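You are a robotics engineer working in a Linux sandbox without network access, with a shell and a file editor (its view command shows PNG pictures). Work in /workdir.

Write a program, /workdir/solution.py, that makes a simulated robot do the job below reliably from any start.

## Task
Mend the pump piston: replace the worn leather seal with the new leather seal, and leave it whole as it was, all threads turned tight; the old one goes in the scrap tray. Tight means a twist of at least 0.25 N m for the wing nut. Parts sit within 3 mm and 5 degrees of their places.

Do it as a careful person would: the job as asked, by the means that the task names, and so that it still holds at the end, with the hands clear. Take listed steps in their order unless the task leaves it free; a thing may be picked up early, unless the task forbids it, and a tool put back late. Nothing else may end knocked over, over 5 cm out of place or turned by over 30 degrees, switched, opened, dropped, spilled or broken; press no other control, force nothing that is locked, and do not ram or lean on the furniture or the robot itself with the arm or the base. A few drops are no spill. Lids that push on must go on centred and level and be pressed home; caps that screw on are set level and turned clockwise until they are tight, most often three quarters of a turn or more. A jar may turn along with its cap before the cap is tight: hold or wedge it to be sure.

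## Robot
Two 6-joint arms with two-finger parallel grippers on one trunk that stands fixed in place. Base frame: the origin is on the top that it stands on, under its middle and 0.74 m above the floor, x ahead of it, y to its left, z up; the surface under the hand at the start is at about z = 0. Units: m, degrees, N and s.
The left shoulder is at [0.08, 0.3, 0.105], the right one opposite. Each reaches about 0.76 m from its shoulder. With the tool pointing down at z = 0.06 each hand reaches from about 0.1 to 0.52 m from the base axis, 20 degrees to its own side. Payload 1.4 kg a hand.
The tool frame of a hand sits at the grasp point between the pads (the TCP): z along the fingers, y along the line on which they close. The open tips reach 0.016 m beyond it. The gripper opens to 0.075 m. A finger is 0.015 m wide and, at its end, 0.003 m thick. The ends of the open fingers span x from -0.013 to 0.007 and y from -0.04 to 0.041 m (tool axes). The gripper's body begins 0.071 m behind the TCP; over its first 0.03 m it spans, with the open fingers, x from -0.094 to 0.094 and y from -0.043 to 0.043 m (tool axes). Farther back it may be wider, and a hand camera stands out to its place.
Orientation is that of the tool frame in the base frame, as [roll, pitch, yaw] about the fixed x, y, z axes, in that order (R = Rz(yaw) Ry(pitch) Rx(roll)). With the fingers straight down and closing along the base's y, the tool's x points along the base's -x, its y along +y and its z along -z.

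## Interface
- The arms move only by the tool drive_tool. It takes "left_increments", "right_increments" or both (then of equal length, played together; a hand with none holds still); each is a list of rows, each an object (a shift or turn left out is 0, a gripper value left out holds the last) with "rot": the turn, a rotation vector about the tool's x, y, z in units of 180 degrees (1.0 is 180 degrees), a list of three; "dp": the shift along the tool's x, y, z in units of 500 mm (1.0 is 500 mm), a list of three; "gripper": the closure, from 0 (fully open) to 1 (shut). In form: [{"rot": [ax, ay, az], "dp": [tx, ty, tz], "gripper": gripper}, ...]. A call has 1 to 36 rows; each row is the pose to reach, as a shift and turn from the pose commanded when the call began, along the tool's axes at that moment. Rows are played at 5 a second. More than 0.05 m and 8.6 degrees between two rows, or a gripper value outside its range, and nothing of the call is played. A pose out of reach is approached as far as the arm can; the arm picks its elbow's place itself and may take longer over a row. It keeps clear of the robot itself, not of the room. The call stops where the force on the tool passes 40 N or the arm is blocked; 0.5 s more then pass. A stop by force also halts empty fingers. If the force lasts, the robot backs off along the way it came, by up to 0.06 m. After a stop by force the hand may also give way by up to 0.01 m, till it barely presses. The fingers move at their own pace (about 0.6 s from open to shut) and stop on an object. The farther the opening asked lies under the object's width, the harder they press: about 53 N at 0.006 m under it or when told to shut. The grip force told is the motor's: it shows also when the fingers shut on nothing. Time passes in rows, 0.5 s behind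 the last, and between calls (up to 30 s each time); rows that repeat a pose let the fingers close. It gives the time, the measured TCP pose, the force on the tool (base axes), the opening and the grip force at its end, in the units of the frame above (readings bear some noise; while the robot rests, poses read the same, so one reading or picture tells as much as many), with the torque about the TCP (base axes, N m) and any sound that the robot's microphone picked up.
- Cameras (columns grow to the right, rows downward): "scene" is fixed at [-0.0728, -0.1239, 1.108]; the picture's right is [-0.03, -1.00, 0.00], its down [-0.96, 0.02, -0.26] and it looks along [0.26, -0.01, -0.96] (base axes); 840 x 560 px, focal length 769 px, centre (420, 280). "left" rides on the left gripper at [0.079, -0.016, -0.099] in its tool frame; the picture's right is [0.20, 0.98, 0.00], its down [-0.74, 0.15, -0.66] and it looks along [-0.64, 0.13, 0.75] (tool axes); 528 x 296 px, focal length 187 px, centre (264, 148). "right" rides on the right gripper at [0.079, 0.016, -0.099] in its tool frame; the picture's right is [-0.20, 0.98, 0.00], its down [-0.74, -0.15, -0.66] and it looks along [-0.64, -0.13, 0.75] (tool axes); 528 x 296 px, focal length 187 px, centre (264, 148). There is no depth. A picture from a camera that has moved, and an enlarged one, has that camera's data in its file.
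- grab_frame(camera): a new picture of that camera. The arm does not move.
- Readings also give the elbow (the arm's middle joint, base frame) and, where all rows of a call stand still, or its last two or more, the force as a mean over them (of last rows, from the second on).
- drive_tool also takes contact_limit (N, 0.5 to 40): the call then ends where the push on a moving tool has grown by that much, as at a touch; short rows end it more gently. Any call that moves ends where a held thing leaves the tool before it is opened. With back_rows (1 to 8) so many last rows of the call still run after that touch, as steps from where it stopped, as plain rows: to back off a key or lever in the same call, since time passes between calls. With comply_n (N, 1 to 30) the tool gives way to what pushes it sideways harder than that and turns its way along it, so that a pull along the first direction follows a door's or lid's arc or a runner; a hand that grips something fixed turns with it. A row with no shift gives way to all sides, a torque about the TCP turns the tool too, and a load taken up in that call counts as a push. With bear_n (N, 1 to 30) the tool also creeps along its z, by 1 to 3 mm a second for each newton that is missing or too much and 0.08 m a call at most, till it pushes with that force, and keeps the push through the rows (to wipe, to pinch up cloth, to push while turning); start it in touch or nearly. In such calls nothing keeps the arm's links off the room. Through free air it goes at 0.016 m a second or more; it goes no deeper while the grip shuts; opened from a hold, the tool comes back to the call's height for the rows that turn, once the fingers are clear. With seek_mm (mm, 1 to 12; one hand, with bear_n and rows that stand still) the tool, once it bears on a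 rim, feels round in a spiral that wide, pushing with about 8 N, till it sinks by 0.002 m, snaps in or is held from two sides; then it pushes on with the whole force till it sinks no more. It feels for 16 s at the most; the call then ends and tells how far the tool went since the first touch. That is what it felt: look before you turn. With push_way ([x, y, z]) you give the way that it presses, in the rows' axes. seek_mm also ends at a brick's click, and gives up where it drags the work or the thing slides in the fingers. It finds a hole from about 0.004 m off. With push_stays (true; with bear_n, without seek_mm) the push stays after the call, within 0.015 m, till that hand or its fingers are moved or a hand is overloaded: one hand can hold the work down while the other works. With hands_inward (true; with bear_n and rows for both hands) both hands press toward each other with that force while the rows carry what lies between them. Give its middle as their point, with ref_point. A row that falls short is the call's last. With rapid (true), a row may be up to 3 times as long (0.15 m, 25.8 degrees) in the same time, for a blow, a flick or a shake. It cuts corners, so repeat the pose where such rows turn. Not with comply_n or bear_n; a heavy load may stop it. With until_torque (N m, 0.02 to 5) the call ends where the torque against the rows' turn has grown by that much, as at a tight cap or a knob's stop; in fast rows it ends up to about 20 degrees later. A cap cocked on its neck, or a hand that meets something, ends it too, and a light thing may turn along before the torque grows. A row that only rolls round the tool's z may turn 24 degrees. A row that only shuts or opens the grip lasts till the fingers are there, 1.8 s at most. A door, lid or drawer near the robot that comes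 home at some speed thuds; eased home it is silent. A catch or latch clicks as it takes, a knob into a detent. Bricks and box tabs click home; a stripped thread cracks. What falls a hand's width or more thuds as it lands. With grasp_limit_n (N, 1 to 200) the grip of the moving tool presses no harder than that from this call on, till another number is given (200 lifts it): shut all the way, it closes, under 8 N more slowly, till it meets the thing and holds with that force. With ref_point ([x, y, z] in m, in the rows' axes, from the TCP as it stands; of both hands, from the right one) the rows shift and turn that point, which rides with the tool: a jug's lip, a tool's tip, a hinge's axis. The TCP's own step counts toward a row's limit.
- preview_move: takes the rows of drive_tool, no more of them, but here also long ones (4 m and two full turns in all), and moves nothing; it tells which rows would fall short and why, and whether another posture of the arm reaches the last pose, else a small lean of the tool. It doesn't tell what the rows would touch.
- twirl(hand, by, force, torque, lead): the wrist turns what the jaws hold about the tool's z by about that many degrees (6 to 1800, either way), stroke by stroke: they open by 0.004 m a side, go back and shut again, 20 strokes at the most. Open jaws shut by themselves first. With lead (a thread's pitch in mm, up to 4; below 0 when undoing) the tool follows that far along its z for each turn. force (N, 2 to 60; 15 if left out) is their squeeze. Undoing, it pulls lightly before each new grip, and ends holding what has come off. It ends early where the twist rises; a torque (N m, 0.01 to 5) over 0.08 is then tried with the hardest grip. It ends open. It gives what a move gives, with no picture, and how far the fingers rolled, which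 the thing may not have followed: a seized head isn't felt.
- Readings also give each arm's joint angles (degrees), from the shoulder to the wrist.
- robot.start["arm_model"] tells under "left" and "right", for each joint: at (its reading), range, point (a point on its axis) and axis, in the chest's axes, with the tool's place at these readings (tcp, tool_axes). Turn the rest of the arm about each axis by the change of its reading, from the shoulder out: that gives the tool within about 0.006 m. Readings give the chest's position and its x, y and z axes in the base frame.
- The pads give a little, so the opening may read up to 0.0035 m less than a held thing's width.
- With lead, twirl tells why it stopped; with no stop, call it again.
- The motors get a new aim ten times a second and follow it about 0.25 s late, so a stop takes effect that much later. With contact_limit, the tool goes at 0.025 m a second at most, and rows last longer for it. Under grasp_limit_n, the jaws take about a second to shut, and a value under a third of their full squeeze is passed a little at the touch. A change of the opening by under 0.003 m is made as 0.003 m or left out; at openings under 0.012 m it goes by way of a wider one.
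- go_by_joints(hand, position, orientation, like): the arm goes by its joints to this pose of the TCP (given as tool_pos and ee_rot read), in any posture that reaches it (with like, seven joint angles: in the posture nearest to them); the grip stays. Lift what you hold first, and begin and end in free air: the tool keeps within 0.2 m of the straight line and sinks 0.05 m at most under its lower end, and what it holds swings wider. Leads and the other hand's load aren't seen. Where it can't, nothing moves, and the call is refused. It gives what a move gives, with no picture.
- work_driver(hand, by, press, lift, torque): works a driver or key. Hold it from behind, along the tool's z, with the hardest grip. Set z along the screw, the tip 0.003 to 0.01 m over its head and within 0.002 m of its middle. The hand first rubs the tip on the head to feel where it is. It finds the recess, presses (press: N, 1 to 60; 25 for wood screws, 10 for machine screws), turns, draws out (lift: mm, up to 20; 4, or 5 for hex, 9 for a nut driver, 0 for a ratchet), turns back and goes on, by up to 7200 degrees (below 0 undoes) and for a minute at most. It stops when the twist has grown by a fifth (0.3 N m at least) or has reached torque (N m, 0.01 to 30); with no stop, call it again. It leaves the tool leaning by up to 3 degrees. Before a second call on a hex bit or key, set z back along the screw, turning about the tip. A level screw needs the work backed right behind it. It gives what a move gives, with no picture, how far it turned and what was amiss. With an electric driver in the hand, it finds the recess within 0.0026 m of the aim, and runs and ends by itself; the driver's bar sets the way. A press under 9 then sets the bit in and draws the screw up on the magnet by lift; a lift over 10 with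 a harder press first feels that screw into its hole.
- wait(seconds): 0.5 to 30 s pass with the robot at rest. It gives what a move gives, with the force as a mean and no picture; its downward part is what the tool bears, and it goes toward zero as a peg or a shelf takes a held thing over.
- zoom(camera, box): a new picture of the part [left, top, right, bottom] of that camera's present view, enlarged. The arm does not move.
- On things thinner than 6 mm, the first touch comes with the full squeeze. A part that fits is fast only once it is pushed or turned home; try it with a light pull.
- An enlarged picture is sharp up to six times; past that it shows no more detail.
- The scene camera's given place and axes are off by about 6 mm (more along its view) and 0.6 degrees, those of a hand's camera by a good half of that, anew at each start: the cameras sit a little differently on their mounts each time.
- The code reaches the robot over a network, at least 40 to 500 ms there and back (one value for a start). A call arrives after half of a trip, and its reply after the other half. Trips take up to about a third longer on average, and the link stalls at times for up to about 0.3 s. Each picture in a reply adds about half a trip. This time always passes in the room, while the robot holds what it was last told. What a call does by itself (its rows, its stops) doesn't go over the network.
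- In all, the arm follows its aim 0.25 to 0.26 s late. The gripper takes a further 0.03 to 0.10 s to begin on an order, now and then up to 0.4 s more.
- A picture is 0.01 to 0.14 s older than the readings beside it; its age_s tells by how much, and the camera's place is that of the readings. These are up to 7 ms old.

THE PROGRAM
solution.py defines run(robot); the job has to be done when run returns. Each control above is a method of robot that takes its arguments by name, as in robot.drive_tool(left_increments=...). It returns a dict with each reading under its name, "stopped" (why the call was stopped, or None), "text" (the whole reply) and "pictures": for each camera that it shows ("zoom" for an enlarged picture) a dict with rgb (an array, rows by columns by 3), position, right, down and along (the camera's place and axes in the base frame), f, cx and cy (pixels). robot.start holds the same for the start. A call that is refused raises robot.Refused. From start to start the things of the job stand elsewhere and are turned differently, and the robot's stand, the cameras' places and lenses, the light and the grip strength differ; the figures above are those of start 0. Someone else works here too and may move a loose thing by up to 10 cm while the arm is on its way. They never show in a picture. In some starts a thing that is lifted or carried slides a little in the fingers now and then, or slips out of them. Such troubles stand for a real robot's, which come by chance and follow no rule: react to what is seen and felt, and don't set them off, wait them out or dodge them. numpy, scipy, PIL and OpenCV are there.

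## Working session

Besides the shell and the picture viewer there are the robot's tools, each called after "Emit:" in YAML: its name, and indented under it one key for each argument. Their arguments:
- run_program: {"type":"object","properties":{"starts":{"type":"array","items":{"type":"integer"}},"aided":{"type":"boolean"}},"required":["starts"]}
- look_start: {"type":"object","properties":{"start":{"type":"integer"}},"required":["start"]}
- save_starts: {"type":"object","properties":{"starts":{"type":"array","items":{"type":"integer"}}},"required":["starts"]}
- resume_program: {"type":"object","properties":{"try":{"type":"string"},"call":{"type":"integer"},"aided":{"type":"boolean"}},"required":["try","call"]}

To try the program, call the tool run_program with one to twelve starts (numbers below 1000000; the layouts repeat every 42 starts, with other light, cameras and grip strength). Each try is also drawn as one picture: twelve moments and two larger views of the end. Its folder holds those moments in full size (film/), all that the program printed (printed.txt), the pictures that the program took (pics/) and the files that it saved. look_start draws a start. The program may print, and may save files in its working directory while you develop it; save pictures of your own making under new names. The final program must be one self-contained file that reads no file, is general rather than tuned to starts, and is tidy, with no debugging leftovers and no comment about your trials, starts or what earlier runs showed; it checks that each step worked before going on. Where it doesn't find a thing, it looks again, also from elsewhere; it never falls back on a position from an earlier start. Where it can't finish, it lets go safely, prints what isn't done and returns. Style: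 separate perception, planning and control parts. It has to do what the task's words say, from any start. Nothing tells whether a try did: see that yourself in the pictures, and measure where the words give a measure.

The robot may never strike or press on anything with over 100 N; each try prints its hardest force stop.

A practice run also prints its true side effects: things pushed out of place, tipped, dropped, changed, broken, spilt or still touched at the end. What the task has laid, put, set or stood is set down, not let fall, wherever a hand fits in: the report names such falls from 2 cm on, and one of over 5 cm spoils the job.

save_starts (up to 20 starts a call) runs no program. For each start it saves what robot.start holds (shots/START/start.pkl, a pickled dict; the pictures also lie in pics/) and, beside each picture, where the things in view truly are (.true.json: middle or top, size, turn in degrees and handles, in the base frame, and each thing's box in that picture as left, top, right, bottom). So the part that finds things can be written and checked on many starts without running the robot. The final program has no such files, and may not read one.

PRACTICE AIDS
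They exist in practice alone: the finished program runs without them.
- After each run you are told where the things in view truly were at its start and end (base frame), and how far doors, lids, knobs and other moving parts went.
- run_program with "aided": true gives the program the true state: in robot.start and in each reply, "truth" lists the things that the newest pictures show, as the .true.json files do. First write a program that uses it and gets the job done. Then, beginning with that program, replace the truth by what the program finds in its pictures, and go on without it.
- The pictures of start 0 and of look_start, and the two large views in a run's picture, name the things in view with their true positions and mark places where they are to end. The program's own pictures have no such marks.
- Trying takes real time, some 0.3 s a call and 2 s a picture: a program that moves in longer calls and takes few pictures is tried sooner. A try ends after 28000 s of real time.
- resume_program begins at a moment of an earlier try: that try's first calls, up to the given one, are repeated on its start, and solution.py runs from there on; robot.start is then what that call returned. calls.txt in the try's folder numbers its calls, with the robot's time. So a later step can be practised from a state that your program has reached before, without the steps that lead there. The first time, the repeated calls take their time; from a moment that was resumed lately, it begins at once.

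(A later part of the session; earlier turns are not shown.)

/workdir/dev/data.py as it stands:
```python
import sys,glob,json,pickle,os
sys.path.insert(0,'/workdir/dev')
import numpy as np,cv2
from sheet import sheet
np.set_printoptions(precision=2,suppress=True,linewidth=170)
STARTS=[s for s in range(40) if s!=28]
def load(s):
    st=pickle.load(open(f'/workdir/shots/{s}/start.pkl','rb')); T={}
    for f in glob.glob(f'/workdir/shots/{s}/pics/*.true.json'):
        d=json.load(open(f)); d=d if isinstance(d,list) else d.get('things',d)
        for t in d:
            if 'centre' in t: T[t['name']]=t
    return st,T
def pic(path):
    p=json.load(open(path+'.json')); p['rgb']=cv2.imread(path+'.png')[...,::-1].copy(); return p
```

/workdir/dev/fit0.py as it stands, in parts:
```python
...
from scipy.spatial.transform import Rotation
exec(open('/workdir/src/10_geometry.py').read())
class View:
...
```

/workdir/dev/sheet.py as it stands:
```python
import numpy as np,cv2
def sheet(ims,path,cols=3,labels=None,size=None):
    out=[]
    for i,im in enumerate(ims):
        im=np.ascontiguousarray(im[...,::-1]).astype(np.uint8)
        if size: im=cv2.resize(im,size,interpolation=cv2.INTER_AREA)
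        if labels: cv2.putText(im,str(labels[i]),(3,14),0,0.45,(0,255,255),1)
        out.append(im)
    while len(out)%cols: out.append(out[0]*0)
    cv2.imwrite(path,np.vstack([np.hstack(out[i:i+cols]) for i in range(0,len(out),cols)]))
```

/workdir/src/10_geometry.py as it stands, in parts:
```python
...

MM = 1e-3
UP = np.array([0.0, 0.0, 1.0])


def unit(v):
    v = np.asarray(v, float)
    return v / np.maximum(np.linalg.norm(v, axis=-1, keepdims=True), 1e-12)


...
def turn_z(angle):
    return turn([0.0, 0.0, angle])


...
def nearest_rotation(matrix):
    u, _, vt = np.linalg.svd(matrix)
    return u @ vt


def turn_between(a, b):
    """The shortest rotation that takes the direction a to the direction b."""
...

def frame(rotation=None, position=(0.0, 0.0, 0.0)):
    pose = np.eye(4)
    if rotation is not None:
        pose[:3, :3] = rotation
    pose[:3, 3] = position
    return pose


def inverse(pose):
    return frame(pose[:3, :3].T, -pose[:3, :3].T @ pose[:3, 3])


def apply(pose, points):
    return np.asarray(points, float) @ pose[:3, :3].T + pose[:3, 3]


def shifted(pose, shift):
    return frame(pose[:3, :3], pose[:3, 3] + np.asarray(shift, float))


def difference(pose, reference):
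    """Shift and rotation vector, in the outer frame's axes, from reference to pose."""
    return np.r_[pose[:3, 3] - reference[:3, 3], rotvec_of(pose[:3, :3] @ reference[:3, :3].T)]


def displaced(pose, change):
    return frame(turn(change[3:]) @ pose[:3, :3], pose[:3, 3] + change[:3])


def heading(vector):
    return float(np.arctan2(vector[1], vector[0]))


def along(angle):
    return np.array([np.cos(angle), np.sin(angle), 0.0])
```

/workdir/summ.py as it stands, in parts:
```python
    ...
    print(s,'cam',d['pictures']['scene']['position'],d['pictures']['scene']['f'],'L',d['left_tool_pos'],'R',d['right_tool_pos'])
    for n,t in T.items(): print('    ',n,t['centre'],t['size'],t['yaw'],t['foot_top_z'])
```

View /workdir/view/a.png

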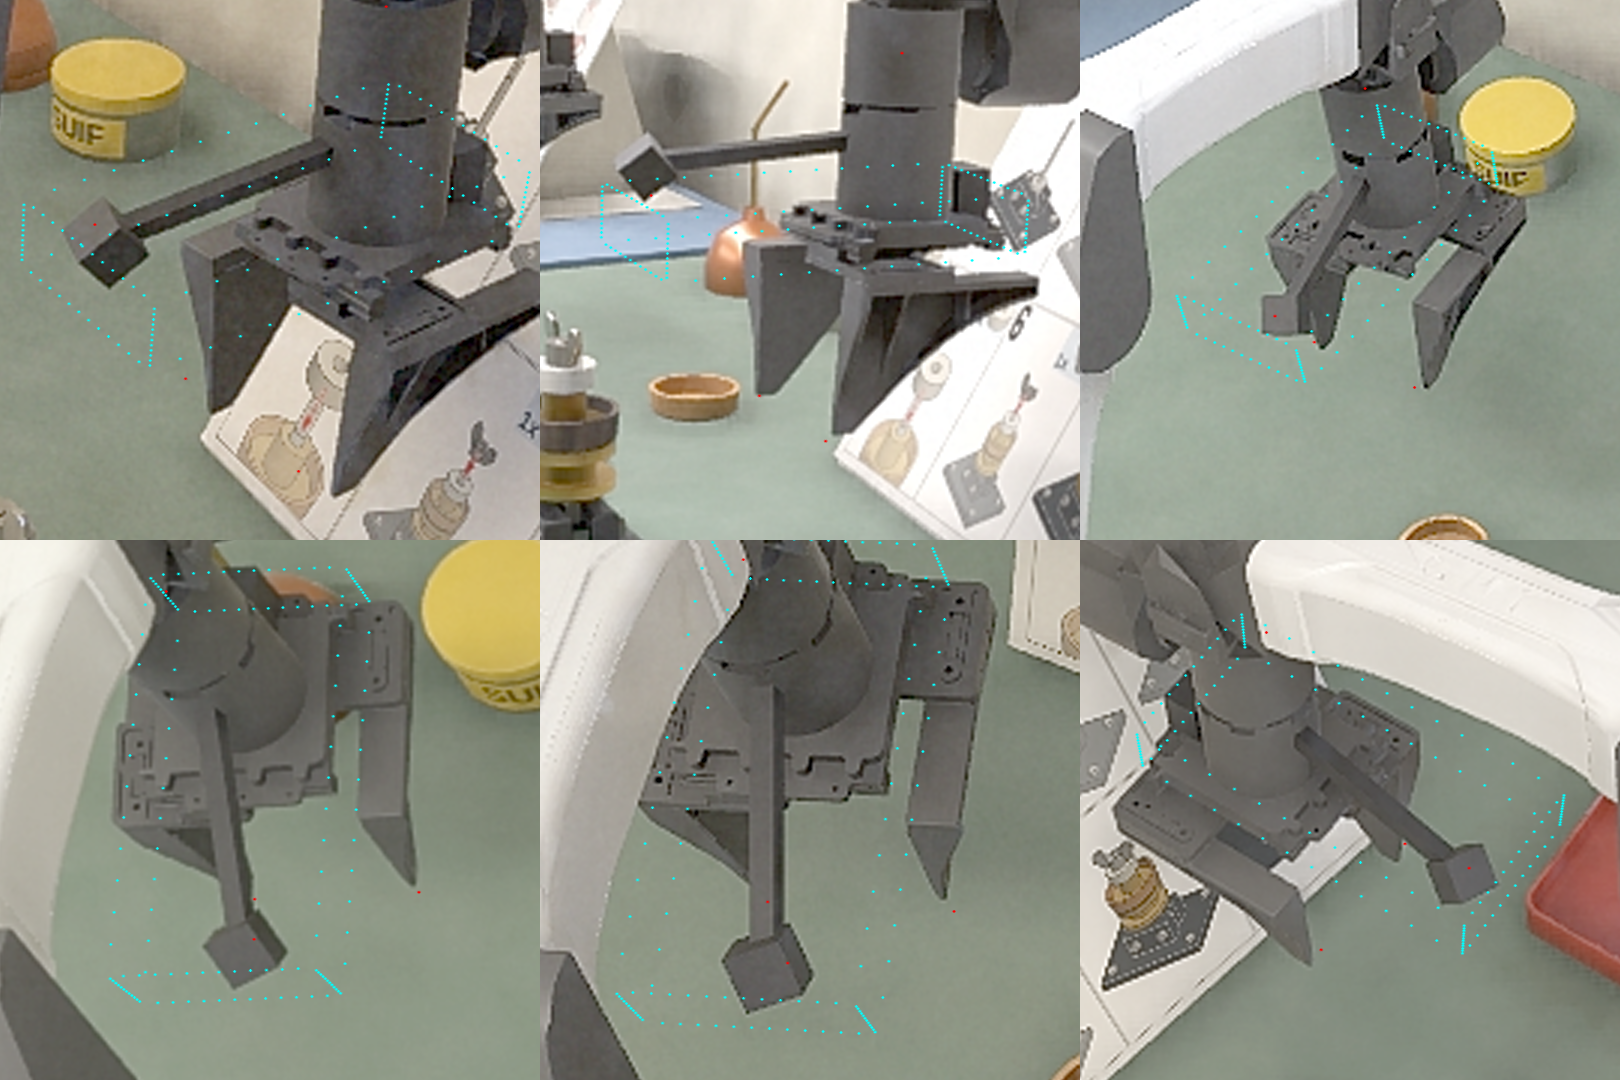

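```bash
cd /workdir; cat > src/00_head.py <<'E'
"""Mend the pump piston: swap the worn leather seal for the new one."""

import itertools
from dataclasses import dataclass
from functools import cached_property

import cv2
import numpy as np
from scipy.optimize import least_squares
from scipy.spatial import ConvexHull
from scipy.spatial.transform import Rotation

E
python - <<'E'
s=open('src/10_geometry.py').read()
s=s.replace("MM = 1e-3\n","MM = 1e-3\nDEG = np.pi / 180\n")
open('src/10_geometry.py','w').write(s)
E
cat > src/30_shapes.py <<'E'

# ======================================================================== shapes
# A shape tells where its edges lie for an eye, which points it hides from that eye and how far
# points stay from it. Shapes are given in mm and answer in m.

SKIN = 0.25 * MM


def circle(radius, height):
    count = int(np.clip(2 * np.pi * radius / (2.5 * MM), 16, 60))
    angles = (np.arange(count) + 0.5) * 2 * np.pi / count
    cos, sin = np.cos(angles), np.sin(angles)
    return np.c_[radius * cos, radius * sin, np.full(count, height)], np.c_[-sin, cos, 0 * sin]


def segment(start, end):
    count = int(np.clip(np.linalg.norm(end - start) / (2.5 * MM), 2, 30))
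    shares = (np.arange(count)[:, None] + 1) / (count + 1)
    return start + (end - start) * shares, np.tile(unit(end - start), (count, 1))


class Shape:
    def edges(self, eye):
        return []

    def hides(self, points, eye):
        return np.zeros(len(points), bool)

    def distance(self, points):
        return np.full(len(points), np.inf)

    def outline(self, eye):
        """Points and tangents of the edges that the shape itself leaves in sight."""
        points, tangents = (np.vstack(column) for column in zip(*self.edges(eye)))
        seen = ~self.hides(points, eye)
        return points[seen], tangents[seen]


class Wire(Shape):
    """Edges along a row of corners."""

    def __init__(self, corners):
        corners = np.array(corners, float) * MM
        self.segments = [segment(a, b) for a, b in zip(corners, corners[1:])]

    def edges(self, eye):
        return self.segments


class Tube(Shape):
    """An upright ring or cylinder, whose radii are smaller by taper at its foot."""

    def __init__(self, inner, outer, low, high, taper=0.0):
        self.inner, self.outer, self.low, self.high = np.array([inner, outer, low, high]) * MM
        self.foot = self.outer - taper * MM
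        self.slope = taper / (high - low)
        self.rings = [circle(self.outer, self.high), circle(self.foot, self.low)]
        if inner:
            self.rings.append(circle(self.inner, self.high))

    def edges(self, eye):
        grazing = (self.foot + self.slope * (eye[2] - self.low)) / max(np.hypot(*eye[:2]), MM)
        if abs(grazing) >= 1:
            return self.rings
        sides = [along(heading(eye) + sign * np.arccos(grazing)) for sign in (1, -1)]
        return self.rings + [segment(side * self.foot + UP * self.low,
                                     side * self.outer + UP * self.high) for side in sides]

    def hides(self, points, eye):
        rays = eye - points
        rise = np.where(np.abs(rays[:, 2]) < 1e-9, 1e-9, rays[:, 2])
        bounds = (np.array([[self.low + SKIN], [self.high - SKIN]]) - points[:, 2]) / rise
        enter, leave = np.maximum(bounds.min(0), 0), np.minimum(bounds.max(0), 1)
        nearest = -(points * rays)[:, :2].sum(1) / np.maximum((rays[:, :2] ** 2).sum(1), 1e-12)
        stops = points + rays * np.array([enter, np.clip(nearest, enter, leave), leave])[..., None]
        radii = np.hypot(stops[..., 0], stops[..., 1]) + self.slope * (self.high - stops[..., 2])
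        return (leave > enter) & (radii.min(0) < self.outer - SKIN) & (radii.max(0) > self.inner + SKIN)

    def distance(self, points):
        beside = np.hypot(points[:, 0], points[:, 1]) - self.outer
        beyond = np.maximum(self.low - points[:, 2], points[:, 2] - self.high)
        return np.maximum(beside, beyond)


class Block(Shape):
    """The convex hull of some corners. It has no edges to look for."""

    def __init__(self, corners):
        planes = ConvexHull(np.array(corners, float) * MM).equations
        self.planes = np.unique(planes.round(7), axis=0)

    def heights(self, points):
        return points @ self.planes[:, :3].T + self.planes[:, 3]

    def hides(self, points, eye):
        near, far = self.heights(points) + SKIN, self.heights(eye) + SKIN
        crossing = near / np.where(np.abs(near - far) < 1e-12, 1e-12, near - far)
        enter = np.where(near > far, crossing, 0).max(1, initial=0)
        leave = np.where(near <= far, crossing, 1).min(1, initial=1)
        return enter < leave

    def distance(self, points):
        return self.heights(points).max(1)


def box(xs, ys, zs):
    return Block(list(itertools.product(xs, ys, zs)))


class Slab(Block):
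    """A flat plate with rounded edges, of which only the silhouette shows."""

    def __init__(self, half_x, half_y, height, rounding):
        self.rounding = rounding * MM
        self.half = np.array([half_x, half_y, height / 2]) * MM - self.rounding
        self.middle = UP * height / 2 * MM
        super().__init__((self.middle + self.half * list(itertools.product((-1, 1), repeat=3))) / MM)

    def edges(self, eye):
        found = []
        for length, side, level in itertools.product((0, 1), (-1, 1), (-1, 1)):
            way = np.eye(3)[length]
            outward = np.eye(3)[1 - length] * side + UP * level
            centre = self.middle + self.half * outward
            sight = (eye - centre) * (1 - way)
            across = unit(np.cross(way, sight))
            normal = unit(across * np.sign(across @ outward) + sight * self.rounding / (sight @ sight))
            if (normal * outward).min() >= 0:
                centre = centre + normal * self.rounding
                found.append(segment(centre - way * self.half, centre + way * self.half))
        return found


class Group(Shape):
    """Shapes that belong together, each given alone or with its pose."""

    def __init__(self, members):
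        self.members = [m if isinstance(m, tuple) else (m, np.eye(4)) for m in members]

    def edges(self, eye):
        return [(apply(pose, points), tangents @ pose[:3, :3].T) for shape, pose in self.members
                for points, tangents in shape.edges(apply(inverse(pose), eye))]

    def hides(self, points, eye):
        hidden = super().hides(points, eye)
        for shape, pose in self.members:
            hidden |= shape.hides(apply(inverse(pose), points), apply(inverse(pose), eye))
        return hidden

    def distance(self, points):
        least = super().distance(points)
        for shape, pose in self.members:
            least = np.minimum(least, shape.distance(apply(inverse(pose), points)))
        return least

E
cat > src/50_view.py <<'E'

# ======================================================================== perception

class View:
    """A picture, with the pose that its camera is taken to have."""

    def __init__(self, picture, pose=None):
        self.rgb = np.ascontiguousarray(picture["rgb"])
        self.size = np.array(self.rgb.shape[1::-1])
        self.focal = float(picture["f"])
        self.centre = np.array([picture["cx"], picture["cy"]], float)
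        axes = np.column_stack([picture["right"], picture["down"], picture["along"]])
        self.pose = frame(nearest_rotation(axes), picture["position"]) if pose is None else pose
        self.smooth = cv2.GaussianBlur(self.rgb.astype(np.float32), (0, 0), 0.7)

    @property
    def eye(self):
        return self.pose[:3, 3]

    def project(self, points):
        """Pixel coordinates; what lies behind the camera lands far outside the picture."""
        local = apply(inverse(self.pose), points)
        pixels = self.centre + self.focal * local[..., :2] / np.maximum(local[..., 2:], MM)
        return np.where(local[..., 2:] > MM, np.clip(pixels, -1e4, 1e4), -1e4)

    def ray(self, pixel):
        return unit(self.pose[:3, :3] @ np.r_[(pixel - self.centre) / self.focal, 1.0])

    def inside(self, pixels, margin=3):
        return ((pixels > margin) & (pixels < self.size - margin)).all(-1)

    def sample(self, pixels):
        grid = (pixels - 0.5).astype(np.float32)
        return cv2.remap(self.smooth, grid[..., 0], grid[..., 1], cv2.INTER_LINEAR,
                         borderMode=cv2.BORDER_REPLICATE)

    def normals(self, points, tangents):
        way = unit(self.project(points + 0.1 * MM * tangents) - self.project(points))
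        return np.c_[-way[:, 1], way[:, 0]]

    @cached_property
    def edge_maps(self):
        """For twelve directions, how well each pixel shows an edge that faces that way."""
        blurred = cv2.GaussianBlur(self.smooth, (0, 0), 1.0)
        dx, dy = cv2.Sobel(blurred, -1, 1, 0) / 8, cv2.Sobel(blurred, -1, 0, 1) / 8
        slopes = [np.minimum(np.linalg.norm(dx * np.cos(angle) + dy * np.sin(angle), axis=2), 6)
                  for angle in np.arange(12, dtype=np.float32) * np.float32(np.pi / 12)]
        return [slopes[i] - 0.7 * slopes[(i + 6) % 12] for i in range(12)]

    def nearest_edges(self, pixels, normals, scale):
        """The offset along each normal to the likeliest edge near by, and its contrast."""
        steps = np.arange(-2 * scale - 3, 2 * scale + 3.01, 0.5)
        line = pixels[:, None] + normals[:, None] * steps[:, None]
        tangents = np.c_[normals[:, 1], -normals[:, 0]][:, None]
        profile = sum(self.sample(line + tangents * aside) for aside in (-1.5, 0, 1.5)) / 3
        pairs = profile[:, 1:] + profile[:, :-1]
        slope = np.linalg.norm(pairs[:, 2:] - pairs[:, :-2], axis=2) / 2
        before, middle, after = slope[:, :-2], slope[:, 1:-1], slope[:, 2:]
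        offsets = steps[2:-3] + 0.25
        merit = np.sqrt(np.minimum(middle, 25)) * np.exp(-0.5 * (offsets / scale) ** 2)
        merit *= (middle >= before) & (middle > after)
        best = np.arange(len(pixels)), merit.argmax(1)
        bend = np.minimum(before[best] - 2 * middle[best] + after[best], -1e-6)
        fine = 0.5 * np.clip(0.5 * (before[best] - after[best]) / bend, -1, 1)
        return offsets[best[1]] + fine, middle[best] * (merit[best] > 0)


@dataclass
class Match:
    pose: np.ndarray
    support: float
    seen: float


def edges_in_sight(view, shape, pose, cover):
    """The outline's points and tangents that should show, and what share of it they are."""
    points, tangents = shape.outline(apply(inverse(pose), view.eye))
    points, tangents = apply(pose, points), tangents @ pose[:3, :3].T
    seen = view.inside(view.project(points)) & ~cover.hides(points, view.eye)
    return points[seen], tangents[seen], float(seen.mean())


def slide(view, shape, pose, cover, reach):
    """Slides the outline over the picture by up to reach pixels; gives the best score and shift."""
    points, tangents = shape.outline(apply(inverse(pose), view.eye))
    points, tangents = apply(pose, points), tangents @ pose[:3, :3].T
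    normals = view.normals(points, tangents)
    facing = np.round(np.arctan2(normals[:, 1], normals[:, 0]) / (np.pi / 12)).astype(int) % 12
    scores = np.zeros((2 * reach + 1, 2 * reach + 1), np.float32)
    seen = ~cover.hides(points, view.eye)
    for corner, index in zip(np.floor(view.project(points[seen])).astype(int) - reach, facing[seen]):
        (left, top), (right, bottom) = np.clip([corner, corner + 2 * reach + 1], 0, view.size)
        if right > left and bottom > top:
            x, y = left - corner[0], top - corner[1]
            patch = view.edge_maps[index][top:bottom, left:right]
            scores[y:y + bottom - top, x:x + right - left] += patch
    row, column = np.unravel_index(scores.argmax(), scores.shape)
    return float(scores.max()), np.array([column, row]) - reach


def align(view, shape, pose, spread, cover, scales=(5, 3.5, 2.5, 2, 1.5, 1.2, 1.2)):
    """Draws the outline onto the picture's edges. spread is how far the pose may well be off."""
    start, stiffness = pose, 1 / np.square(spread)
    support = seen = 0.0
    for scale in scales:
        points, tangents, seen = edges_in_sight(view, shape, pose, cover)
        if len(points) < 12:
            return Match(pose, 0.0, seen)
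        pixels, normals = view.project(points), view.normals(points, tangents)
        offsets, contrast = view.nearest_edges(pixels, normals, scale)
        trust = np.minimum(contrast / 10, 1) * (contrast > 2)
        local = apply(inverse(pose), points)
        for _ in range(4):
            points = apply(pose, local)
            misses = offsets - ((view.project(points) - pixels) * normals).sum(1)
            weights = trust / (1 + (misses / (0.4 * scale)) ** 2)
            ahead = apply(inverse(view.pose), points)
            pull = np.c_[normals, -(normals * ahead[:, :2]).sum(1) / ahead[:, 2]]
            pull = pull * view.focal / ahead[:, 2:] @ view.pose[:3, :3].T
            jacobian = np.c_[pull, np.cross(points - pose[:3, 3], pull)]
            pose = displaced(pose, np.linalg.solve(
                jacobian.T * weights @ jacobian + np.diag(stiffness),
                jacobian.T * weights @ misses - stiffness * difference(pose, start)))
        support = float(np.mean(np.clip(contrast / 3 - 1, 0, 1) * np.exp(-(misses / 0.8) ** 4)))
    return Match(pose, support, seen)


def match(view, shape, guesses, spread, cover=Shape(), reach=15 * MM, swing=False):
    """Fits a shape near the best of some guessed poses. With swing, the guesses are off because
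    the camera points another way than it is taken to; else the thing itself stands elsewhere."""
    tried = []
    for pose in guesses:
        middle = apply(pose, shape.outline(apply(inverse(pose), view.eye))[0].mean(0))
        sight, pixel = middle - view.eye, view.project(middle)
        pixels = int(min(reach * view.focal / np.linalg.norm(sight), 150)) + 1
        score, shift = slide(view, shape, pose, cover, pixels)
        ray = view.ray(pixel + shift)
        if swing:
            pose = frame(turn_between(sight, ray), view.eye) @ shifted(pose, -view.eye)
        elif ray[2] < -0.1:
            pose = shifted(pose, ray * sight[2] / ray[2] - sight)
        tried.append((score, pose))
    tried.sort(key=lambda entry: -entry[0])
    return max((align(view, shape, pose, spread, cover) for _, pose in tried[:3]),
               key=lambda found: found.support)

E
cat > src/40_things.py <<'E'

# ======================================================================== the things

ROD_TOP = 127 * MM
PISTON_TOP = 72 * MM


def bolt_head(x, y):
    rim = [(x + 5.9 * np.cos(a), y + 5.9 * np.sin(a)) for a in np.arange(7) * np.pi / 3]
    return Group([Wire([(*corner, 14) for corner in rim]),
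                  Block([(*corner, z) for corner in rim for z in (10, 14)])])


def wing(side):
    profile = [(9, 1), (16, 3), (24.3, 13), (24, 19), (20.5, 23), (14, 21), (9.7, 13)]
    faces = [[(x, side * y, z) for y, z in profile] for x in (-2, 2)]
    return Group([Block(faces[0] + faces[1]), Wire(faces[0]), Wire(faces[1])])


def tray_wall(half_length, distance, angle):
    wall = Group([box((distance - 5, distance), (-half_length, half_length), (0, 30)),
                  Wire([(distance, 12 - half_length, 29), (distance, half_length - 12, 29)])])
    return wall, frame(turn_z(angle))


PISTON_SHAPE = Group([
    Slab(45, 65, 10, 3), *(bolt_head(x, y) for x in (-32, 32) for y in (-52, 52)),
    box((-26, 26), (-29, 29), (10, 37)), Tube(0, 5, 30, 126), Tube(0, 4, 126, 127),
    Tube(0, 28, 46, 52), Tube(0, 17.7, 52, 65), Tube(0, 28, 65, 72)])
SEAL_SHAPE = Group([Tube(26.6, 30, 3, 17, taper=1.3), Tube(5.6, 25.3, 0, 4)])
FOLLOWER_SHAPE = Group([Tube(5.6, 24.5, 0, 6), Tube(5.6, 12, 6, 26)])
SPACER_SHAPE = Tube(5.6, 17, 0, 12)
NUT_SHAPE = Group([Tube(5, 10, 0, 12), wing(1), wing(-1)])
TRAY_SHAPE = Group([tray_wall(65, 55, 0), tray_wall(65, 55, np.pi),
                    tray_wall(55, 65, np.pi / 2), tray_wall(55, 65, -np.pi / 2)])
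BOARD = [(-96, -210, 0), (-96, 210, 0), (40, 210, 265), (40, -210, 265)]
LEAFLET_SHAPE = Group([Wire(BOARD + BOARD[:1]), Block(BOARD + [(96, -210, 0), (96, 210, 0)])])

E
cat > dev/lib.py <<'E'
import glob
from data import *
for _f in sorted(glob.glob('/workdir/src/*.py')): exec(compile(open(_f).read(),_f,'exec'))
def draw(v,X,col=(0,255,255),im=None,k=1,r=10):
    im=cv2.resize(v.rgb,None,fx=k,fy=k,interpolation=cv2.INTER_CUBIC) if im is None else im
    for u in v.project(X)*k:
        if np.abs(u).max()<5e3: cv2.circle(im,tuple(int(x) for x in np.round((u-0.5)*16)),r,col,-1,cv2.LINE_AA,4)
    return im
def drawshape(v,shape,pose,cover=Shape(),col=(0,255,255),im=None,k=1,r=10): return draw(v,edges_in_sight(v,shape,pose,cover)[0],col,im,k,r)
def tpose(t): return frame(turn_z(np.radians(t['yaw']+90)),t['centre'][:2]+[t['foot_top_z'][0]])
def crop(v,im,P,h,k=1):
    c=(v.project(np.array(P,float))*k).astype(int); im=np.pad(im,((2*h,2*h),(2*h,2*h),(0,0))); c=np.clip(c,-h,np.array(im.shape[1::-1])-3*h)
    return im[c[1]+h:c[1]+3*h,c[0]+h:c[0]+3*h]
E
cat > dev/t.py <<'E'
import sys; sys.path.insert(0,'dev')
from lib import *
import time
up=lambda z:frame(None,[0,0,z*MM])
STACK=Group([PISTON_SHAPE,(SEAL_SHAPE,up(72)),(FOLLOWER_SHAPE,up(76)),(SPACER_SHAPE,up(102)),(NUT_SHAPE,up(114))])
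ims=[]
for s in STARTS[:12]:
    st,T=load(s); v=View(st['pictures']['scene']); im=cv2.resize(v.rgb,None,fx=2,fy=2); out=[]
    for n,sh in(('piston body',STACK),('new leather seal',SEAL_SHAPE),('scrap tray',TRAY_SHAPE),('leaflet',LEAFLET_SHAPE)):
        if n not in T: continue
        P=tpose(T[n]); P[2,3]=0; t=time.time()
        m=match(v,sh,[P],np.r_[[.01]*2,.002,.01,.01,.1],reach=0.03)
        out.append('%s %.2f %.2f %s t%.2f'%(n[:6],m.support,m.seen,(difference(m.pose,P)[[0,1,5]]*[1e3,1e3,57]).round(1),time.time()-t)); drawshape(v,sh,m.pose,im=im,k=2,r=14)
    print(s,out); ims.append(im)
sheet([ims[i] for i in(0,4,7,8)],'view/a.png',2,size=(1000,667))
E
python dev/t.py
```

```text
0 ['piston 0.76 1.00 [-2.2  4.4 -0.3] t0.40', 'new le 0.87 1.00 [-1.2  4.4  0.7] t0.03', 'scrap  0.42 1.00 [-8.9  6.   3. ] t0.02', 'leafle 0.82 0.88 [4.4 2.3 0.4] t0.02']
1 ['piston 0.74 1.00 [0.5 0.5 0.3] t0.32', 'new le 0.93 1.00 [ 0.5 -0.3 -2.3] t0.02', 'scrap  0.92 1.00 [ 3.6  4.2 -0.1] t0.02', 'leafle 0.76 0.79 [8.8 2.5 0.5] t0.01']
2 ['piston 0.71 1.00 [-8.4 14.  -0.1] t0.29', 'new le 0.83 1.00 [-7.7 13.5  0. ] t0.02', 'scrap  0.90 1.00 [-7.7 19.2 -0.4] t0.02', 'leafle 0.72 0.70 [-7.6 11.5 -0.5] t0.01']
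3 ['piston 0.71 1.00 [-1.4 -4.6 -0.2] t0.28', 'new le 0.88 1.00 [-0.5 -5.3  2.2] t0.02', 'scrap  0.61 1.00 [-7.3 -6.2  0.4] t0.02', 'leafle 0.81 0.72 [ 5.  -7.1  0.1] t0.01']
4 ['piston 0.79 1.00 [  4.8 -14.4  -0.2] t0.27', 'new le 0.70 1.00 [ -1.7 -25.6   4.6] t0.02', 'scrap  0.78 1.00 [-11.8 -30.4   0.3] t0.02', 'leafle 0.65 0.99 [ 0.  -6.3 -0. ] t0.01']
5 ['piston 0.78 1.00 [ 2.8  7.5 -0.3] t0.26', 'new le 0.92 1.00 [ 3.1  5.5 -2.5] t0.02', 'scrap  0.97 1.00 [-6.2 13.7 -0.3] t0.02', 'leafle 0.69 0.72 [12.2  4.2 -0.6] t0.01']
6 ['piston 0.73 1.00 [ 0.4 -3.4  0.3] t0.29', 'new le 0.86 1.00 [-1.5 -4.2  2.6] t0.02', 'scrap  0.86 1.00 [-1.9 -0.8  0.2] t0.02', 'leafle 0.80 0.72 [ 0.6 -1.4  0.5] t0.01']
7 ['piston 0.75 1.00 [-0.8 -3.8 -0.3] t0.28', 'new le 0.52 1.00 [ -8.9 -15.1  -3.8] t0.02', 'scrap  0.50 1.00 [-11.2  -3.6  -1.1] t0.02', 'leafle 0.64 1.00 [ 9.8 -4.6  0.5] t0.02']
8 ['piston 0.78 1.00 [5.2 8.3 0.2] t0.29', 'new le 0.45 1.00 [-13.3 -29.6   0. ] t0.02', 'scrap  0.88 1.00 [-17.9 -42.9  -0.1] t0.02', 'leafle 0.67 1.00 [21.1 19.8 -0.2] t0.01']
9 ['piston 0.65 1.00 [10.3 11.5  0.1] t0.30', 'new le 0.84 1.00 [10.7 13.5 -3.4] t0.03', 'scrap  0.98 1.00 [ 5.3 13.7  0.1] t0.02', 'leafle 0.65 1.00 [38.3  1.  -0.2] t0.02']
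10 ['piston 0.79 1.00 [ 2.2  6.3 -0.3] t0.31', 'new le 0.92 1.00 [ 3.5  6.3 -3.1] t0.02', 'scrap  0.81 1.00 [-4.9  8.  -0.9] t0.02', 'leafle 0.76 0.76 [13.5  6.5 -0.7] t0.02']
11 ['piston 0.71 1.00 [  1.2 -20.3  -0.2] t0.31', 'new le 0.87 1.00 [  1.7 -21.3  -4. ] t0.02', 'scrap  0.66 1.00 [  3.2 -21.2  -0. ] t0.02', 'leafle 0.61 0.62 [  0.6 -20.6  -0.3] t0.01']
```

View /workdir/view/a.png

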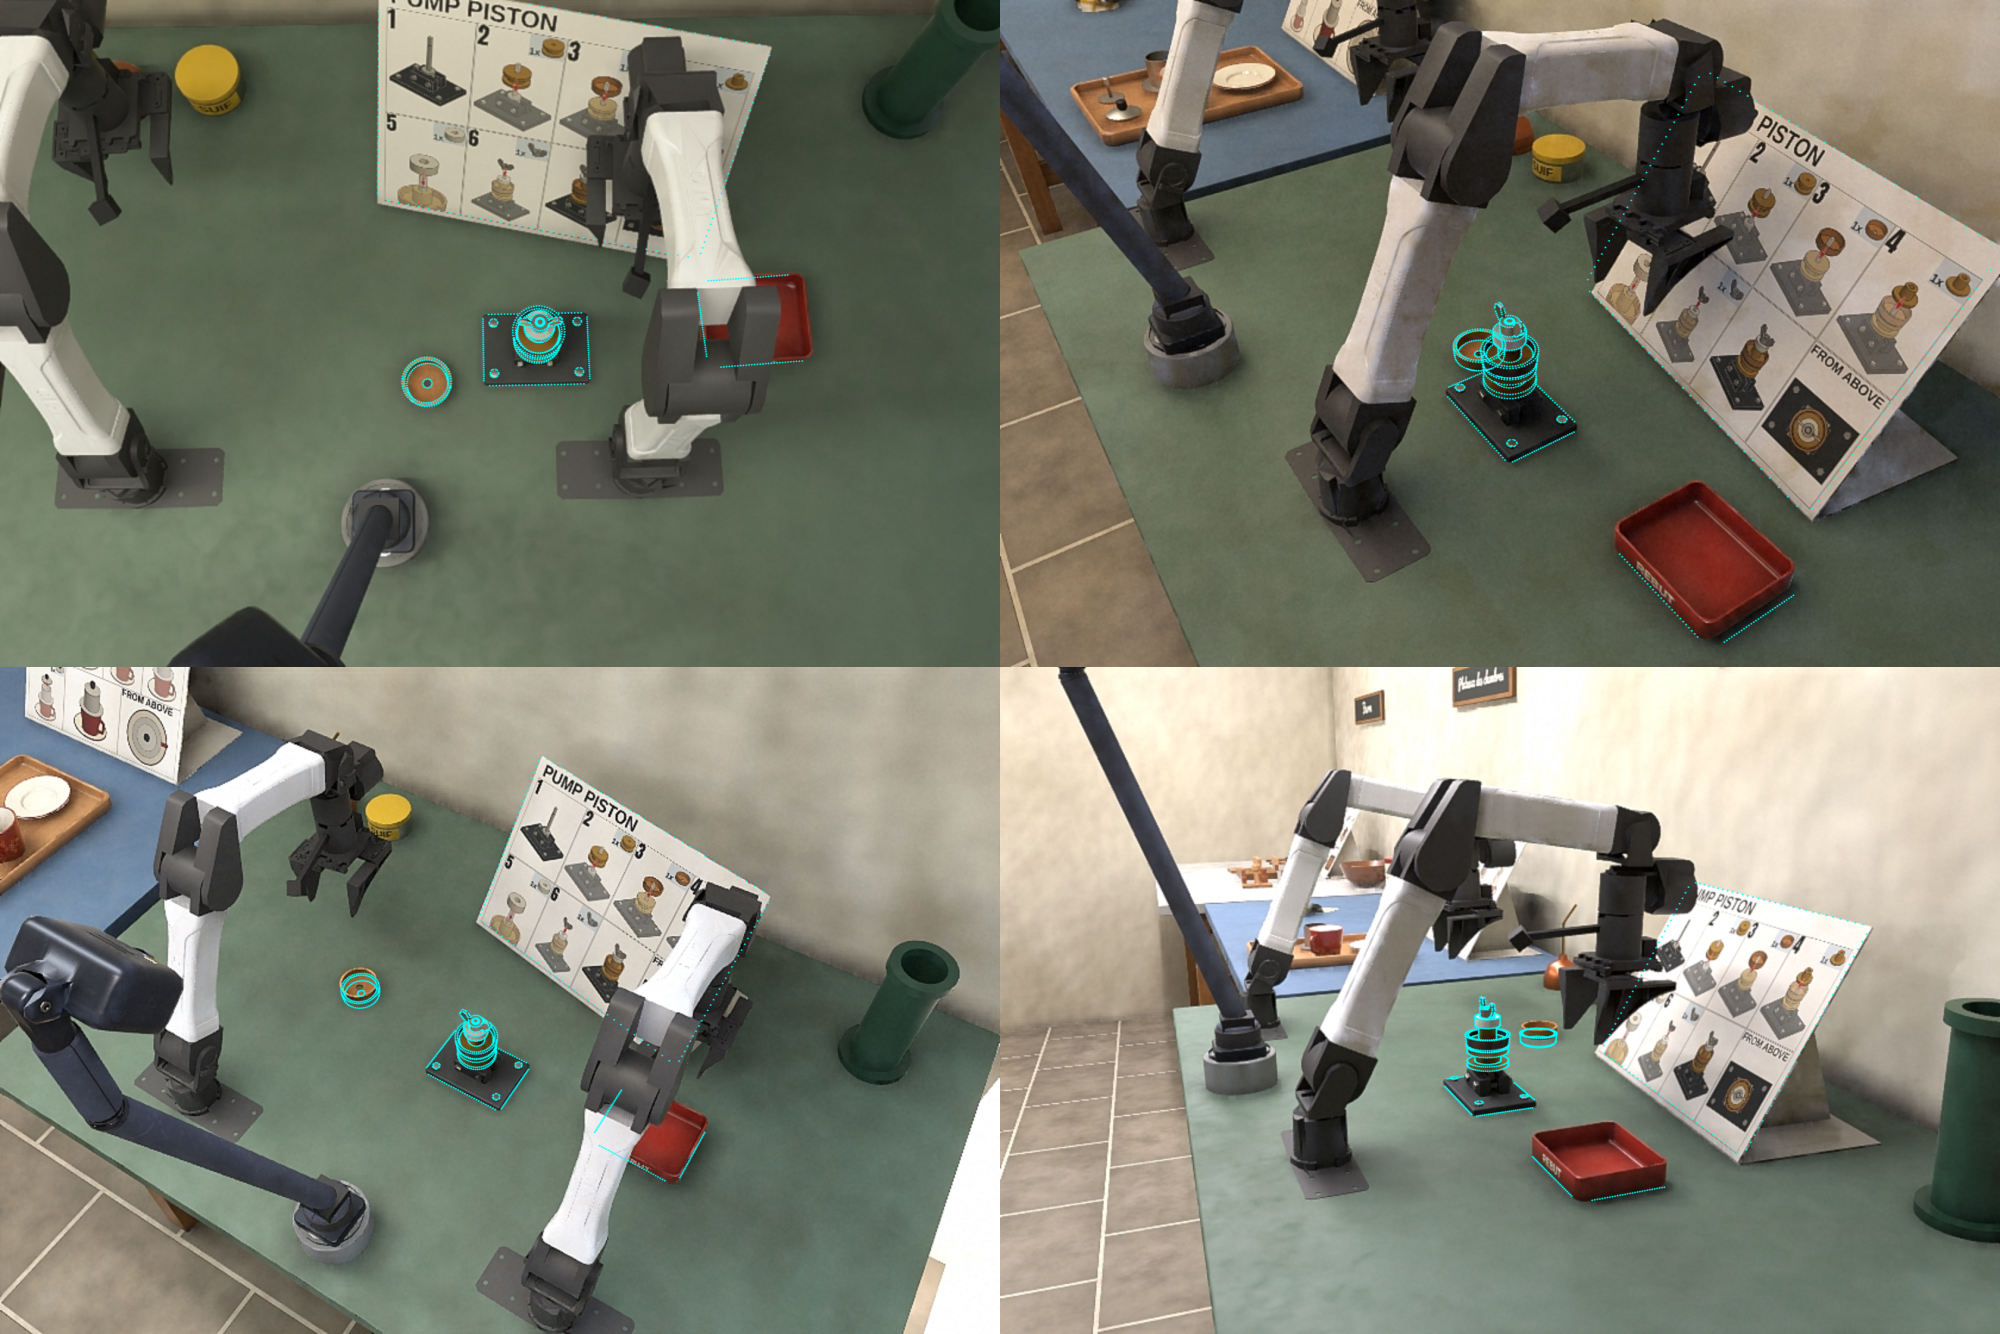

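```bash
cd /workdir; cat > dev/t.py <<'E'
import sys; sys.path.insert(0,'dev')
from lib import *
import matplotlib; matplotlib.use('Agg'); import matplotlib.pyplot as plt
up=lambda z:frame(None,[0,0,z*MM])
STACK=Group([PISTON_SHAPE,(SEAL_SHAPE,up(72)),(FOLLOWER_SHAPE,up(76)),(SPACER_SHAPE,up(102)),(NUT_SHAPE,up(114))])
C={}
def table(v):
    g=np.mgrid[0.05:0.55:0.01,-0.5:0.5:0.01].reshape(2,-1).T; px=v.project(np.c_[g,0*g[:,0]]); px=px[v.inside(px)]
    L=np.log(v.sample(px[None])[0]+4); gr=L[:,1]-(L[:,0]+L[:,2])/2; lo,hi=np.percentile(gr,[60,90]); return np.median(L[(gr>=lo)&(gr<=hi)],0)
def take(v,P,T,name,X,shape=STACK):
    X=np.array(X)*MM; X=X[~shape.hides(X,apply(inverse(P),v.eye))]
    if len(X)==0: return
    px=v.project(apply(P,X)); px=px[v.inside(px)]
    if len(px): C.setdefault(name,[]).append(np.median(np.log(v.sample(px[None])[0]+4)-T,0))
ring=lambda r,z:circle(r*MM,z*MM)[0]/MM
for s in STARTS:
    st,T=load(s); v=View(st['pictures']['scene']); P=tpose(T['piston body']); P[2,3]=0
    m=match(v,STACK,[P],np.r_[[.01]*3,.01,.01,.02],reach=0.03,swing=True); v.pose=P@inverse(m.pose)@v.pose; t=table(v); C.setdefault('T',[]).append(t)
    take(v,P,t,'plate',[(x,y,10.5) for x in(-38,0,38) for y in(-40,40)]); take(v,P,t,'table',ring(95,0)); take(v,P,t,'spacer',np.r_[ring(14,114.3),ring(17.3,108)])
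    take(v,P,t,'worn',np.r_[ring(28.3,89.3),ring(30,80)]); take(v,P,t,'brass',np.r_[ring(21,82.3),ring(28.3,68),ring(24,52.3)]); take(v,P,t,'nut',ring(7.5,126.3))
    take(v,tpose(T['new leather seal']),t,'seal',np.r_[ring(16,4.3),ring(28.3,17.3),ring(29.8,10)],SEAL_SHAPE)
    if 'scrap tray' in T: take(v,tpose(T['scrap tray']),t,'tray',ring(30,15),Shape())
    take(v,tpose(T['leaflet']),t,'leaflet',[(-96+136*h,y,265*h) for h in(.1,.3,.5) for y in range(-200,200,20)],Shape())
    if 'tallow tin' in T: take(v,tpose(T['tallow tin']),t,'tin',ring(20,45),Shape())
    if 'bench oiler' in T: take(v,tpose(T['bench oiler']),t,'oiler',ring(15,30),Shape())
fig,ax=plt.subplots(1,3,figsize=(18,7))
for k,c in C.items():
    c=np.array(c); a=np.c_[c[:,0]-c[:,1],c[:,2]-c[:,1],c.mean(1)]
    print(k,len(c),np.median(a,0),a.std(0))
    if k=='T': ax[2].plot(a[:,0],a[:,1],'o'); continue
    ax[0].plot(a[:,0],a[:,1],'.',label=k); ax[1].plot(a[:,0],a[:,2],'.',label=k)
ax[0].legend(); plt.savefig('view/a.png',dpi=80)
E
python dev/t.py
```

```text
Traceback (most recent call last):
  File "/workdir/dev/t.py", line 3, in <module>
    import matplotlib; matplotlib.use('Agg'); import matplotlib.pyplot as plt
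    ^^^^^^^^^^^^^^^^^
ModuleNotFoundError: No module named 'matplotlib'
```

```bash
cd /workdir; python - <<'E'
s=open('dev/t.py').read()
s=s.replace("import matplotlib; matplotlib.use('Agg'); import matplotlib.pyplot as plt\n","")
s=s[:s.index('fig,ax')]+'''
for k,c in C.items():
    c=np.array(c); a=np.c_[c[:,0]-c[:,1],c[:,2]-c[:,1],c.mean(1)]
    print('%8s'%k,len(c),'med',np.median(a,0),'p5',np.percentile(a,5,0),'p95',np.percentile(a,95,0))
'''
open('dev/t.py','w').write(s)
E
python dev/t.py
```

```text
       T 39 med [-0.08 -0.22  4.51] p5 [-0.14 -0.25  4.31] p95 [-0.04 -0.15  4.7 ]
   plate 39 med [ 0.12  0.13 -0.46] p5 [ 0.11  0.1  -0.59] p95 [ 0.14  0.16 -0.37]
   table 39 med [ 0. -0.  0.] p5 [-0.01 -0.01 -0.05] p95 [0.01 0.01 0.05]
  spacer 39 med [0.17 0.06 0.41] p5 [0.15 0.03 0.27] p95 [0.2  0.1  0.54]
    worn 39 med [ 0.26 -0.05 -0.53] p5 [ 0.22 -0.13 -0.63] p95 [ 0.3   0.01 -0.44]
   brass 39 med [ 0.39 -0.51 -0.6 ] p5 [ 0.31 -0.69 -0.96] p95 [ 0.43 -0.41 -0.24]
     nut 39 med [0.19 0.05 0.05] p5 [ 0.16  0.01 -0.3 ] p95 [0.21 0.08 0.21]
    seal 39 med [ 0.47 -0.26  0.07] p5 [ 0.43 -0.33 -0.05] p95 [ 0.51 -0.17  0.18]
    tray 39 med [ 1.1  -0.03 -0.38] p5 [ 0.47 -0.06 -0.53] p95 [ 1.15  0.13 -0.25]
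 leaflet 39 med [0.16 0.09 0.58] p5 [0.15 0.06 0.39] p95 [0.18 0.12 0.67]
     tin 29 med [ 0.33 -0.95  0.24] p5 [ 0.15 -0.99 -0.52] p95 [0.35 0.13 0.87]
   oiler 24 med [ 0.7  -0.34 -0.32] p5 [ 0.15 -0.47 -1.  ] p95 [0.74 0.14 0.08]
```

```bash
cd /workdir; cat > dev/t.py <<'E'
import sys; sys.path.insert(0,'dev')
from lib import *
ims=[]
def rect(hx,hy,z,c=10): return [Wire([(s*hx,c-hy,z),(s*hx,hy-c,z)]) for s in(1,-1)]+[Wire([(c-hx,s*hy,z),(hx-c,s*hy,z)]) for s in(1,-1)]
for s in (8,10,20):
    log,st,side=pickle.load(open(f'runs/007_start{s}/log.pkl','rb')); _,T=load(s)
    v=View(log[2][2]); P=tpose(T['scrap tray']); sh=Group(rect(55,65,29)+rect(51.5,61.5,30)+rect(54,64,2)+rect(50,60,4))
    sh2=Group([sh]+[(box((52,54.5),(-64,64),(2,29)),frame(turn_z(a))) for a in(0,np.pi)]+[(box((62,64.5),(-54,54),(2,29)),frame(turn_z(a))) for a in(np.pi/2,-np.pi/2)])
    m=match(v,sh2,[P],np.r_[[.01]*3,.01,.01,.02],reach=0.02,swing=True); print(m.support)
    v.rgb=(255*(v.rgb/255.)**0.6).astype(np.uint8)
    ims.append(drawshape(v,sh2,m.pose))
sheet(ims,'view/a.png',2)
E
python dev/t.py
```

```text
0.5074782697574305
0.5124189573134589
0.5412032932938126
```

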